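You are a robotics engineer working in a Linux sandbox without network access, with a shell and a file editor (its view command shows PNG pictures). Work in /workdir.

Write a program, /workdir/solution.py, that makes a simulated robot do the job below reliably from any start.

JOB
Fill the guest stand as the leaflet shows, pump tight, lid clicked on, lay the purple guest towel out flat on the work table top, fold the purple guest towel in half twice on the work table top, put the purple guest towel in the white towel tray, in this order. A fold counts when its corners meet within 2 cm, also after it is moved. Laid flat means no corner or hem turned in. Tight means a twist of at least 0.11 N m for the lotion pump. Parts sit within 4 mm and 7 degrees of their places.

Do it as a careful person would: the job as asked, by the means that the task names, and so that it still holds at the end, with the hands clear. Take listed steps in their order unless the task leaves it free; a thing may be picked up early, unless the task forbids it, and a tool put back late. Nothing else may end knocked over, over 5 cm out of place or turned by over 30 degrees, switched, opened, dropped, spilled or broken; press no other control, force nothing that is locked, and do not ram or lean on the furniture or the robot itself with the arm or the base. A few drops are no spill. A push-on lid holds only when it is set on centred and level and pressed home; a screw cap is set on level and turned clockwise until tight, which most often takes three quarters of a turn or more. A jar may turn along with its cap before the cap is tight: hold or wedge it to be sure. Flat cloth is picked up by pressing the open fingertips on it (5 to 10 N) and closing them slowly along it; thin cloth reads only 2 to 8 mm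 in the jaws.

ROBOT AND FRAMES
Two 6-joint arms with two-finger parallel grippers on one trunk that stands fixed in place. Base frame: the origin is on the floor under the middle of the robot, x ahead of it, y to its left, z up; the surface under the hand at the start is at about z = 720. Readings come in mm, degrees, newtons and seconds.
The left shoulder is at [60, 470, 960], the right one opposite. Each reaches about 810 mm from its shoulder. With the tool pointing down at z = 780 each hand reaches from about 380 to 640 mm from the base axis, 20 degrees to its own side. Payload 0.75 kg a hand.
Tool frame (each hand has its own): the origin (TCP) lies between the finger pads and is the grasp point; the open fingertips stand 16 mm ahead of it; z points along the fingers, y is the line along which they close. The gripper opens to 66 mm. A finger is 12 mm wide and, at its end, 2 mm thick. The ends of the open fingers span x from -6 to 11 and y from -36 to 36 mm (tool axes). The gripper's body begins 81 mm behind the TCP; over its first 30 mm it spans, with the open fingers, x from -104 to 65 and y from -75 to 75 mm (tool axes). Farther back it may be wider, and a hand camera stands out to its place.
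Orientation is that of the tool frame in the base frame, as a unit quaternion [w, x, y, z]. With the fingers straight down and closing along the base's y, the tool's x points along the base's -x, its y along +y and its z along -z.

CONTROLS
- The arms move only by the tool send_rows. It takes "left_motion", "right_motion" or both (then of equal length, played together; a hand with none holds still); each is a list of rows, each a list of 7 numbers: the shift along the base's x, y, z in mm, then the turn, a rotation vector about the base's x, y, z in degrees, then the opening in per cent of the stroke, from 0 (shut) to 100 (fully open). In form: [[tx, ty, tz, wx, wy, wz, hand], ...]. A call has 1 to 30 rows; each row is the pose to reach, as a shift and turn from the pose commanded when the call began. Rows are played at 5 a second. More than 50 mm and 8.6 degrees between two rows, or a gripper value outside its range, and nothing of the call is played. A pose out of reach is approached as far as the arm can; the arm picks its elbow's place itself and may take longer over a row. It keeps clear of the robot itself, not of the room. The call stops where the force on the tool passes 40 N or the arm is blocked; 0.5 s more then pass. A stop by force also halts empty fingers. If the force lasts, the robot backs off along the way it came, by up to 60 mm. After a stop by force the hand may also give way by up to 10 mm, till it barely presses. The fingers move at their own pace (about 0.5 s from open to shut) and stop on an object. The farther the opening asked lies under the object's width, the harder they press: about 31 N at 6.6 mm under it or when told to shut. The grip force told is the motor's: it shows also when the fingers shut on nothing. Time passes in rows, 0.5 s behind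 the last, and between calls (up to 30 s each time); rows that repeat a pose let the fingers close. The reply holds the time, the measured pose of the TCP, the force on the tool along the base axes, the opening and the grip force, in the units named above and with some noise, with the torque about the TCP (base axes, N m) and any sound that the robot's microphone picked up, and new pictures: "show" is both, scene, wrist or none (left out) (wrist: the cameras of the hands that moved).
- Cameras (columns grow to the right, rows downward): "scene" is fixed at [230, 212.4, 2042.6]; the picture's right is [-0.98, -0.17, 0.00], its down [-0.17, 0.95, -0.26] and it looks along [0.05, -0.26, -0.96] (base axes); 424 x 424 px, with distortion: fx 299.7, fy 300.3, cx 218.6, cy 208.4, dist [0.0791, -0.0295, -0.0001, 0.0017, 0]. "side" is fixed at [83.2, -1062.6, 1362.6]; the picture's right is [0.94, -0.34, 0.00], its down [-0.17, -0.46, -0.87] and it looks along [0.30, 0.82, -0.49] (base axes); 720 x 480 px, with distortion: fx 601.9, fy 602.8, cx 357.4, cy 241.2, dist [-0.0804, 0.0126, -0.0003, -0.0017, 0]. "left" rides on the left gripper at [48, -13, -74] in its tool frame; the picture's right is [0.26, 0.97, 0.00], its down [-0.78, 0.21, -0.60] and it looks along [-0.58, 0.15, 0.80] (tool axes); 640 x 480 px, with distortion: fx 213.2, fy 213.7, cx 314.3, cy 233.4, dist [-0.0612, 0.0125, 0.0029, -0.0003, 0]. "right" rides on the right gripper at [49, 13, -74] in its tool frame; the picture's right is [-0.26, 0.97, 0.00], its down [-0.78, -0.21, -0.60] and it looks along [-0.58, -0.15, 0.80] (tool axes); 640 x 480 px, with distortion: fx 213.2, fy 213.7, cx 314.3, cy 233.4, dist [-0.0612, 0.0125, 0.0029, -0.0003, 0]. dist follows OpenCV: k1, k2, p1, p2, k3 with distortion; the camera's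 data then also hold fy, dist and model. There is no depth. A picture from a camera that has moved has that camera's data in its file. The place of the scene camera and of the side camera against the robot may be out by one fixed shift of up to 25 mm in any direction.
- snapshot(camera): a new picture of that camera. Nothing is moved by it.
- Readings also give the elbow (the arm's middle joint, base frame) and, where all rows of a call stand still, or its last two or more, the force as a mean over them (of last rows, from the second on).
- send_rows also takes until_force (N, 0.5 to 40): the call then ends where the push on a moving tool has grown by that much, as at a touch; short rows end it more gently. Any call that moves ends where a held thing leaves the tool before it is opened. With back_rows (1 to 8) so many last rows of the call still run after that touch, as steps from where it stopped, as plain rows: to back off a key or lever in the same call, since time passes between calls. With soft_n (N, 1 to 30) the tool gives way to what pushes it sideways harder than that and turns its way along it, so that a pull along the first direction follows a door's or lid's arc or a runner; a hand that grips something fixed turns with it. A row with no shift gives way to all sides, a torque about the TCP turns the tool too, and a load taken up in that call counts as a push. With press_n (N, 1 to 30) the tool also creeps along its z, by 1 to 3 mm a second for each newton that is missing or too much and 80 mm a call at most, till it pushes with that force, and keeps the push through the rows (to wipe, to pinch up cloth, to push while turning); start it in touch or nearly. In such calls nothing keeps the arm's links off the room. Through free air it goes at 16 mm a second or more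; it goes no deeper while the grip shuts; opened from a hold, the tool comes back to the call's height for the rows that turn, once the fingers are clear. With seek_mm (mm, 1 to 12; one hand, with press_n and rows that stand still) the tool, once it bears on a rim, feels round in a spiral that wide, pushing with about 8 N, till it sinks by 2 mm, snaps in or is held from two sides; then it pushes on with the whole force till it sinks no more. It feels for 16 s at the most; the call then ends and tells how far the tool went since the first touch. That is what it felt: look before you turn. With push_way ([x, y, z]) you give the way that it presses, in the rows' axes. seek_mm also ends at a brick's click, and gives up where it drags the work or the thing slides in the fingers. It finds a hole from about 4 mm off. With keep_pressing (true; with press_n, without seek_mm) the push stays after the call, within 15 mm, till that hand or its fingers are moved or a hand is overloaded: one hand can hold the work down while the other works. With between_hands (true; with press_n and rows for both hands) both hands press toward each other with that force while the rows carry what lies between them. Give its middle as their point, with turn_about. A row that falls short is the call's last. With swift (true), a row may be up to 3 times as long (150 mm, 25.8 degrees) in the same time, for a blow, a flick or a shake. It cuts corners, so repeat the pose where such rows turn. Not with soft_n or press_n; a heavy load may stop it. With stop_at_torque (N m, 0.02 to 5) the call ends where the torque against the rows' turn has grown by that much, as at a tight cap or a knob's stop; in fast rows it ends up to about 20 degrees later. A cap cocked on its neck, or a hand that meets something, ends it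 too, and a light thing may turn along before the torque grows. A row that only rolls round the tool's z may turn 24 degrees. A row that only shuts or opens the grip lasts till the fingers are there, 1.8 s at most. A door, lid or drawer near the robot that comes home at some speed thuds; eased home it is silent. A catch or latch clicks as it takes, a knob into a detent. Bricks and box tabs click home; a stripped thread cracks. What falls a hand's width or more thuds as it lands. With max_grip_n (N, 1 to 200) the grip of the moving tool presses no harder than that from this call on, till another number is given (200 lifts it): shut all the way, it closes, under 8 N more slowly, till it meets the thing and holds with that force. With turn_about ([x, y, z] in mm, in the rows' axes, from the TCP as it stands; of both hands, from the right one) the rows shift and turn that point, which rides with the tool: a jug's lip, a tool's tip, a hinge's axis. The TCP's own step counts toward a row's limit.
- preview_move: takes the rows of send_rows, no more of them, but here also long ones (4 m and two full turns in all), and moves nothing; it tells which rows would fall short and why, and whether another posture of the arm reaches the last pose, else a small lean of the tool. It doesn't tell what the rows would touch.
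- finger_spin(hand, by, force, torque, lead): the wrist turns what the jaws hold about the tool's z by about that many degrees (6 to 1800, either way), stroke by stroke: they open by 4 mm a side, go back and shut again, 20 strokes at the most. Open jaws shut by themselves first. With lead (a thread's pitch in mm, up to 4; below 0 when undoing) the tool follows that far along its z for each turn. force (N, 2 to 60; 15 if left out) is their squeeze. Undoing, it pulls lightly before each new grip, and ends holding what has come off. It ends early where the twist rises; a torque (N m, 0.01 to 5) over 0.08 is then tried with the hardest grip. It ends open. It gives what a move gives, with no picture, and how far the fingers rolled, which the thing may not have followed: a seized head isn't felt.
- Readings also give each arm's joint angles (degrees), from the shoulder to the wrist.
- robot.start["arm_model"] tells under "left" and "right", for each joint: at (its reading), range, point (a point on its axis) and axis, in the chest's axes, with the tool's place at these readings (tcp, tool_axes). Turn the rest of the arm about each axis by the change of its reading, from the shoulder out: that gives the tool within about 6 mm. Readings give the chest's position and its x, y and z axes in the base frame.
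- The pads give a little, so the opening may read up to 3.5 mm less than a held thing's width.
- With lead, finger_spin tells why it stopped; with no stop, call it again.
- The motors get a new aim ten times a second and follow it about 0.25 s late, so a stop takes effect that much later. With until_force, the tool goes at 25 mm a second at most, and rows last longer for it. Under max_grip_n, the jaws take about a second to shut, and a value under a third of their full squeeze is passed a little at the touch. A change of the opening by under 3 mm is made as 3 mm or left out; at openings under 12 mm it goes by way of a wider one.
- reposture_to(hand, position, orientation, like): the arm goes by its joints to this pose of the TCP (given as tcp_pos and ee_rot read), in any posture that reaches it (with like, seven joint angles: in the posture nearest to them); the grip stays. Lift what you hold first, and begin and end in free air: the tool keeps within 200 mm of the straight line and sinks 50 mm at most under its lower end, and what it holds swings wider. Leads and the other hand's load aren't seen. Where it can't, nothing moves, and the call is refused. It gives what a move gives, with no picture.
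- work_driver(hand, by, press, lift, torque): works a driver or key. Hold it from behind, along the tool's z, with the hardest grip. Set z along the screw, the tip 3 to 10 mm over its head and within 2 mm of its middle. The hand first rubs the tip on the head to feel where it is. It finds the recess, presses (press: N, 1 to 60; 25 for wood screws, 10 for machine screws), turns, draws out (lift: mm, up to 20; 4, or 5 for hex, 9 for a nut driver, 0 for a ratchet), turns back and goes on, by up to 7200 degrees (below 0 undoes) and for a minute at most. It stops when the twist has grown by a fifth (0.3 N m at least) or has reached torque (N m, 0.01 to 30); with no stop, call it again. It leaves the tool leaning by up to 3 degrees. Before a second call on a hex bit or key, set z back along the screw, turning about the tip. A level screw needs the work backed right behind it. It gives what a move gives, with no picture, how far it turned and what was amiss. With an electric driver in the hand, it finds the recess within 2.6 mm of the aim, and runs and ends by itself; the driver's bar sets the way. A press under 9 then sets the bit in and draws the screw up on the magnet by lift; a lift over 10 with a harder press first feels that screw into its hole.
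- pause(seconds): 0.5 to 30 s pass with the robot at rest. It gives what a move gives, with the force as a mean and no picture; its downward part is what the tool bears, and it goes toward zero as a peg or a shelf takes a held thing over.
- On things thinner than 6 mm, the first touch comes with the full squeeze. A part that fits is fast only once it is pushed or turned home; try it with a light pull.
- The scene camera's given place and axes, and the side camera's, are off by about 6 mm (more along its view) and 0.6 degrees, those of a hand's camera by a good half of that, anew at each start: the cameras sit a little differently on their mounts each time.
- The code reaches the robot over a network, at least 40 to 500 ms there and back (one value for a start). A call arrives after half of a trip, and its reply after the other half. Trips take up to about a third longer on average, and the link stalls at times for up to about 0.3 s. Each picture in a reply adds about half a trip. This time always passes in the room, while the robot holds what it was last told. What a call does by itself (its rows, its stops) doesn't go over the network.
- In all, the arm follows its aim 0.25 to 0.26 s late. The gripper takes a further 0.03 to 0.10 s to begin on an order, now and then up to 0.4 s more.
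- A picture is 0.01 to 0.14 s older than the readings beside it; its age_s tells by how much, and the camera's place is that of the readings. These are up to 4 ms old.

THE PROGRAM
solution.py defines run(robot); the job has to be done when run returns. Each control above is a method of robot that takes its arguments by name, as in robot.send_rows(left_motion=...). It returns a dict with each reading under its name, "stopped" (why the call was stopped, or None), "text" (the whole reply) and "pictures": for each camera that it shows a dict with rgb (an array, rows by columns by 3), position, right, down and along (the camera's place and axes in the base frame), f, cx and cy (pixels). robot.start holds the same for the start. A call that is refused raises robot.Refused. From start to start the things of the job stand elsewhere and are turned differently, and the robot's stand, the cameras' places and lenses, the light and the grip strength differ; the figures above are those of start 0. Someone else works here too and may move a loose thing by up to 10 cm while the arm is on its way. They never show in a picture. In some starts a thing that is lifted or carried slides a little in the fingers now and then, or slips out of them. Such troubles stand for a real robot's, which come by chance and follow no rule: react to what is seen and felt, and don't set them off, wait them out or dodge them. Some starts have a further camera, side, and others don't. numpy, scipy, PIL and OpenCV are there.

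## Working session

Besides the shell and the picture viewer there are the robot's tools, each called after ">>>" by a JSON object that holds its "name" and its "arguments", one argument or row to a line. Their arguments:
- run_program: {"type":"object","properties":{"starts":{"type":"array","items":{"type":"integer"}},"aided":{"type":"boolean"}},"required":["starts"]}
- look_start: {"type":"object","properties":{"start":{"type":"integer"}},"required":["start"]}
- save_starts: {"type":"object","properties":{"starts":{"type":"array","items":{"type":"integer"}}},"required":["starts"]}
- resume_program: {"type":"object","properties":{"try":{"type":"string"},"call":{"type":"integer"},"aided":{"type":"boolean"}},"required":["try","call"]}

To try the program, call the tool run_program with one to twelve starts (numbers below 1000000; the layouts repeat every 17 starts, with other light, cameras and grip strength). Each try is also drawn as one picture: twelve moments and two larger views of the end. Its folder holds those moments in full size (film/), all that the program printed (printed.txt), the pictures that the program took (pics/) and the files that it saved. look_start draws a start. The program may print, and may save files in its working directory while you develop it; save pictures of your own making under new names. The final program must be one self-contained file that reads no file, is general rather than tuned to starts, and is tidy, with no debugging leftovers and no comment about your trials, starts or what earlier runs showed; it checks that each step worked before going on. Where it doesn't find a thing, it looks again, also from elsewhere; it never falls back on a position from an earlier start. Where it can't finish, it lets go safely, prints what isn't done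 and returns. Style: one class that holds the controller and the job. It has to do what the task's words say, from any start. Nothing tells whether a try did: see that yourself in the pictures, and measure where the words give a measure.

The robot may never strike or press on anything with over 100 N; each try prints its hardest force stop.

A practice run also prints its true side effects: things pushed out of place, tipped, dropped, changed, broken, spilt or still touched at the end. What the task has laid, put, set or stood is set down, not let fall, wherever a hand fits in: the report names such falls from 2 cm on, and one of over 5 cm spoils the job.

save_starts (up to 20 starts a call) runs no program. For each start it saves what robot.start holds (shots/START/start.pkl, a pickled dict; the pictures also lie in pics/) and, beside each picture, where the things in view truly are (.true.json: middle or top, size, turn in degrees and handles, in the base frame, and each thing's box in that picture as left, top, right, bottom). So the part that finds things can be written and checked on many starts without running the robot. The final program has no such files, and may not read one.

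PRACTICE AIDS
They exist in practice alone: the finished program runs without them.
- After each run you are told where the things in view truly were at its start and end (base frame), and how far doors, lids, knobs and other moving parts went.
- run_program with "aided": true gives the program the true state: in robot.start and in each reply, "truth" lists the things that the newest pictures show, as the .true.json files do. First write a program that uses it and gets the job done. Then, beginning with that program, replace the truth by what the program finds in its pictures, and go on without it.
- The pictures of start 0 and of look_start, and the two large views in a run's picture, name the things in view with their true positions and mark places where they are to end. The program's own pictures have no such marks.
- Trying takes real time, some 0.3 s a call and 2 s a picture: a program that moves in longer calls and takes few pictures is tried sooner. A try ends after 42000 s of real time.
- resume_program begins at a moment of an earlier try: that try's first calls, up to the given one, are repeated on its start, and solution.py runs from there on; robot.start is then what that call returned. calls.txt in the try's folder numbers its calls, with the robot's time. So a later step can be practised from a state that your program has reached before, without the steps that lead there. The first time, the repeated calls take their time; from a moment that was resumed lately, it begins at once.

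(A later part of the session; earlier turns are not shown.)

```bash
cd /workdir/dev; awk '/def lead\(/,/def far_corners\(/' ../solution.py; awk '/def put_towel_away\(/,0' ../solution.py
```

```text
    def lead(self, stops, headings, opening=None, within=np.inf, **options):
        """Move fingertips through stops (x, y, height over the table); unless they are to open, they must keep the cloth."""
        for first in (0, -1):
            paths = {hand: [self.aloft(hand, np.add(stop, [0, 0, TABLE]), headings[hand]) for stop in stops[hand][first:]] for hand in stops}
            stopped = self.glide(paths, opening and dict.fromkeys(stops, opening), **{'speed': 80, **options})
            if not opening and min(map(self.gap, stops)) < THIN:
                raise Trouble('the towel slipped')
            if not stopped and (first or max(np.linalg.norm(offset(paths[hand][-1], self.pose(hand))[:3]) for hand in stops) < within):
                return
        raise Trouble(f'an arm was stopped: {stopped}')

    def release(self, points, headings, way, opening, sweep=((33, 8),)):
        """Open the fingers at points while they go on this way, so that they drag nothing back.

        The sweep (ahead, up) then strokes the hem out."""
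        def stops(*steps):
            return {hand: [point + np.r_[ahead * way, rise] for ahead, rise in steps] for hand, point in points.items()}

        self.lead(stops((opening / 2 - 4, 0)), headings, opening, speed=20)
        self.lead(stops(*sweep, (sweep[-1][0], 80)), headings, opening, speed=50, show=True)

    def put_down(self):
        """Lower whatever cloth the hands hold onto the table and let go of it; a hand alone draws it a little to its side."""
        shut, near = [hand for hand in HANDS if self.opening[hand] == 0], self.towel_place()
        full, goals = [hand for hand in shut if self.gap(hand) > THIN], {}
        for hand in (hand for hand in HANDS if hand not in full and (full or hand in shut)):
            self.grip({hand: max(45, self.opening[hand])})
            self.stand_by(hand)
        for hand in full:
            spot, farthest = self.tips(hand)[:2] - near + [0, 50 * SIDE[hand] * (len(full) == 1)], 120 + 130 * (self.tips(hand)[2] < TABLE + 70)
            goals[hand] = self.aloft(hand, np.r_[near + np.clip(spot, [50, -140], [farthest, 140]), TABLE + 25], self.heading(hand))
        if full:
            self.glide(goals, speed=60)
            self.grip(dict.fromkeys(full, 45))
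            self.glide({hand: lifted(self.pose(hand), 80) for hand in full})

    # ------------------------------------------------------------ laying the towel out

    @staticmethod
    def making_way(pose, left, right):
        """Where the left hand, which has taken its corner at pose, waits while the right one takes the other."""
        shift = np.clip(275 - np.linalg.norm(left.point - right.point), 0, 70)
        return frame(pose[:3, 3] + [0, shift, min(shift, 20)], pose[:3, :3])

    def hands_for(self, ends):
        """Which hand best takes which of two corners, and how far from them both the grasps lie; None if there is no way."""
        options = [(np.inf, None)]
        for left, right in (pair for pair in (ends, ends[::-1]) if pair[0].point[1] > pair[1].point[1] - 40):
            first = self.corner_grasp('left', left, right.point)
            if first is not None:
                taken = [arm_points('left', self.arm['left'], lifted(self.making_way(first, left, right), up)) for up in (-85, -30, 20)]
                second = self.corner_grasp('right', right, left.point, np.concatenate(taken) - [0, 8, 0])
                if second is not None:
                    miss = np.linalg.norm(apply(first, TIP)[:2] - left.point) + np.linalg.norm(apply(second, TIP)[:2] - right.point)
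                    options.append((miss + (right.point[1] - left.point[1]) / 100, {'left': left, 'right': right}))
        return min(options, key=lambda option: option[0])

    def take_pair(self, pair):
        """Pinch up a corner with each hand; gives how far from them both the grasps lie. The first may drag the other along."""
        left, right = pair['left'], pair['right']
        self.travel('right', self.aloft('right', np.r_[np.clip(right.point - [0, 70], [300, -400], [520, -280]), TABLE + 230], 50))
        miss = self.take_corner('left', left, right.point)
        waiting = self.making_way(self.pose('left'), left, right)
        shift = waiting[:2, 3] - self.pose('left')[:2, 3]
        if shift[1] > 3:
            self.move('left', [lifted(self.pose('left'), 15), waiting], speed=60)
            right = SimpleNamespace(**{**vars(right), 'point': right.point + 0.6 * shift})
        return miss + self.take_corner('right', right, left.point)

    def spread(self):
        """With the towel in both hands: lift it, pull it taut and draw it down onto the table, toward the robot.

        Each hand faces along the hem about as it did when it took it, so that no corner is twisted. Held by a short
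        hem it is laid aslant, so that both hands can get at a long one. Gives the length of cloth between the hands."""
        def both(*stops):
            return {hand: [turn([0, 0, slant]) @ [ahead, SIDE[hand] * width / 2, height] + np.r_[near, 0] for ahead, width, height in stops]
                    for hand in HANDS}

        near, slant, span, headings, lifts = self.towel_place(), 0, np.clip(self.span() - 15, 225, 345), {}, {}
        left, right = map(self.tips, HANDS)
        middle, apart = (left + right) / 2 + [0, 0, 130], unit(unit(left - right) + [0, 1, 0]) * max(130, self.span() / 2)
        middle[1] = max(middle[1], (middle[1] + near[1]) / 2)
        for hand in HANDS:
            away = abs(wrap(self.heading(hand) - angle_of(self.tips(OTHER[hand]) - self.tips(hand)))) > 100
            headings[hand], bearing = SIDE[hand] * (50 if away else -50), self.bearing(hand, self.tips(hand))
            halfway = (bearing + wrap(self.heading(hand) - bearing) + headings[hand]) / 2
            lifts[hand] = [lifted(self.pose(hand), 60), self.aloft(hand, middle + SIDE[hand] * apart, halfway)]
        self.glide(lifts)
        self.lead(both((160, span, 340), (160, span + 10, 340)), headings, speed=100)
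        for span in np.arange(span + 25, 385, 15):
            before = self.span()
            self.lead(both((160, span, 340)), headings, speed=40, touch=True)
            if self.span() - before < 9.8:
                break
        span = self.span() - 8
        hang, last = min(LONG - 25, SHORT * LONG / (span + 55)), min(span, LONG - 2 * INSET)
        if span > SHORT:
            headings = {hand: FACING[hand] if headings[hand] * FACING[hand] > 0 else headings[hand] for hand in HANDS}
        else:
            near, slant, headings = near + [40, -65], 20, {hand: headings[hand] + 20 for hand in HANDS}
        self.lead(both((370 - slant, span, hang + 10)), headings)
        self.call('pause', seconds=1)
        self.lead(both((260 - slant, span, hang - 35), (75, span, 50), (28, last, 12)), headings, within=8, show=True)
        self.release({hand: stops[0] for hand, stops in both((28, last, 12)).items()}, headings, -0.3 * turn([0, 0, slant])[:2, 0], 30)
        return span

    def draw_out(self, hand):
        """Let the towel hang from one hand, and draw it down across the table so that its corners show."""
        near, side = self.towel_place(), SIDE[hand]
        self.move(hand, lifted(self.pose(hand), 100))
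        spots = (np.clip(self.tips(hand)[:2] - near, [70, -250], [240, 280]), [190, -130 * side], [90, 150 * side])
        stops = [np.r_[near + spot, height] for spot, height in zip(spots, (330, 430, 12))]
        self.lead({hand: stops[:1]}, {hand: self.heading(hand)}, speed=100)
        self.lead({hand: stops[1:2]}, FACING, speed=100)
        self.call('pause', seconds=1.5)
        self.lead({hand: stops[2:]}, FACING)
        self.release({hand: stops[2]}, FACING, np.zeros(2), 36)

    def take_anyhow(self, outline, corners):
        """Pinch up the first of the corners that can be had, or else any part of the hem; gives the hand."""
        for corner, hand in product(corners, HANDS[::-1]):
            if self.corner_grasp(hand, corner, corner.point) is not None:
                self.stand_by(OTHER[hand])
                self.take_corner(hand, corner, corner.point)
                return hand
        for inside, k in product((12, 45), self.chance.choice(len(outline), 25)):
            along = unit(outline[k] - outline[k - 8])
            point = outline[k - 4] + inside * np.array([-along[1], along[0]])
            hand = self.hand_for(point)
            grasp = self.cloth_grasp(hand, point, angle_of(along), 10)
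            if grasp is not None:
                self.stand_by(OTHER[hand])
                self.travel(hand, lifted(grasp, 75), 40)
                if self.pinch(hand, grasp, 40, 12, 20) > THIN:
                    return hand
                break
        raise Trouble('the towel could not be pinched up')

    def hand_for(self, point):
        return 'left' if point[1] > self.towel_place()[1] + 60 else 'right'

    def bed(self, point, margin):
        """The height of what the towel lies on at point: the table, the tray's floor or, outside margin, its rim."""
        spot = np.r_[point, TABLE]
        return TABLE + (3 if self.over('white tray', spot, margin) else 34 * self.over('white tray', spot, -margin))

    def flatten(self):
        """Lay the towel out flat between the trays; gives its far corners.

        It takes a long hem to do so. Once that is found it is kept while that helps; after a short hem or a
        diagonal, one of the two corners is changed. The longer this takes, the more is left to chance."""
        def count(ends, points):
            return sum(np.linalg.norm(end.point - point) < 65 for end, point in product(ends, points))

        def cost(ends):
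            beyond, kept = np.linalg.norm(ends[0].point - ends[1].point) - LONG, min(2, count(ends, held))
            return sum(map(doubt_in, ends)) + max(beyond / 2, -beyond / 5) + keeping[kept] + 25 * count(ends, missed) + \
                (20 * again if kept == 2 else 28 * (not on_outline(outline, *ends))) + self.chance.uniform(0, np.clip(6 * (attempt - 4), 0, 36))

        held, length, turned, again, missed = self.hem, LONG, True, 0, []
        for attempt in range(24):
            try:
                outline, corners = self.see_towel('right', self.towel_place() + [70, 0])
                far = self.far_corners(outline, corners)
                if far:
                    return far
                share = area_of(outline) / (LONG * SHORT)
                if length < LONG - 40 or (attempt and share < 0.62):
                    keeping = (30, 0, 70)
                else:
                    keeping = (25, 30, 0) if turned and share < 0.93 else (0, 30, 15)
                pair = len(missed) < 4 and self.best_pair([(cost(ends), ends) for ends in combinations(corners, 2)])
                if pair:
                    missed += [corner.point for corner in pair.values()]
                    length, kept = self.take_pair(pair) + self.spread(), count(pair.values(), held)
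                    held, turned, again = [self.tips(hand)[:2] for hand in HANDS], not kept, (again + 1) * (kept > 1)
                else:
                    corners = sorted((c for c in corners if count([c], missed) < 3), key=lambda c: doubt_in(c) + 25 * count([c], missed))
                    missed += [corner.point for corner in corners]
                    self.draw_out(self.take_anyhow(outline, corners))
                    held = []
                missed = []
            except Trouble as trouble:
                print(trouble)
                self.put_down()
        raise Trouble('the towel would not lie flat')

    def best_pair(self, options):
        """Of (cost, two corners), the cheapest that can be taken, counting in how well; by hand, or None."""
        least, best = np.inf, None
        for cost, ends in sorted(options, key=lambda option: option[0]):
            if cost + 8 < least and np.linalg.norm(ends[0].point - ends[1].point) > 170:
                miss, pair = self.hands_for(ends)
                if cost + miss / 4 < least:
                    least, best = cost + miss / 4, pair
        return best

    def far_corners(self, outline, corners):
    def put_towel_away(self):
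        self.fold_towel()
        self.stow_towel()

    # ------------------------------------------------------------ the whole job

    def free_hands(self):
        """Set down what the hands still hold and open them; a thing that was lost is noted where it fell."""
        if not self.load:
            self.put_down()
        elif not self.holds():
            if self.load != 'brush':
                self.astray[self.load] = self.load_foot()
            self.load = None
            self.grip({'right': STROKE})
        elif self.load not in ('pump', 'brush'):
            self.move('right', lifted(self.pose('right'), 20), speed=40)
            self.set_aside(self.spare_spot(self.load) if tilt_of(self.as_taken) > 148 else self.open_spot())
        elif self.load == 'pump' and np.linalg.norm(self.load_foot() - self.place_of('pump')) < 25:
            self.let_go()
        else:
            self.put_back()

    def attempt(self, step, *names):
        """Do a step; where it goes wrong, free the hands, stand up what has fallen and begin it again."""
        for count in range(25 if step == self.put_towel_away else 6):
            if self.reply['time'] > self.PATIENCE:
                break
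            try:
                if count:
                    self.free_hands()
                while self.astray:
                    self.stand_up(*self.astray.popitem())
                return step(*names)
            except Trouble as trouble:
                print(trouble)
        raise Trouble('a step went wrong again and again')

    def find_towel_tray(self):
        self.locate_board('left', 'white tray', [420, 280])
        self.look_down('left', self.board('white tray')[:2, 3] + [-30, -130], 230, -50)

    def work(self):
        steps = [('find the things', self.survey),
                 ('stand the mug in its well', self.seat, 'mug'),
                 ('stand the flask in its well', self.seat, 'flask'),
                 ('screw the pump tight onto the flask', self.fit_pump),
                 ('turn the nozzle to the front', self.face_nozzle),
                 ('take the lid off the stand', self.park, 'lid'),
                 ('stand the toothbrush in its socket', self.stand_brush),
                 ('turn the bristles', self.face_bristles),
                 ('stand the pot in its well', self.seat, 'pot'),
                 ('stand the dish in its well', self.seat, 'dish'),
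                 ('click the lid on', self.close_pot),
                 ('lay the soap in its dish', self.lay_soap),
                 ('centre the soap', self.centre_soap),
                 ('find the towel tray', self.find_towel_tray),
                 ('lay the towel out, fold it twice and put it in its tray', self.put_towel_away)]
        try:
            while steps:
                self.attempt(*steps[0][1:])
                print(f'Done after {self.reply["time"]:.0f} s: {steps.pop(0)[0]}.')
        except (Trouble, self.robot.Refused) as trouble:
            print(f'Given up: {trouble}. Not done: {", ".join(step[0] for step in steps)}.')
        for step, *names in [(self.free_hands,)] + [(self.stand_by, hand) for hand in HANDS]:
            try:
                step(*names)
            except (Trouble, self.robot.Refused) as trouble:
                print(trouble)


def run(robot):
    Job(robot).work()
```

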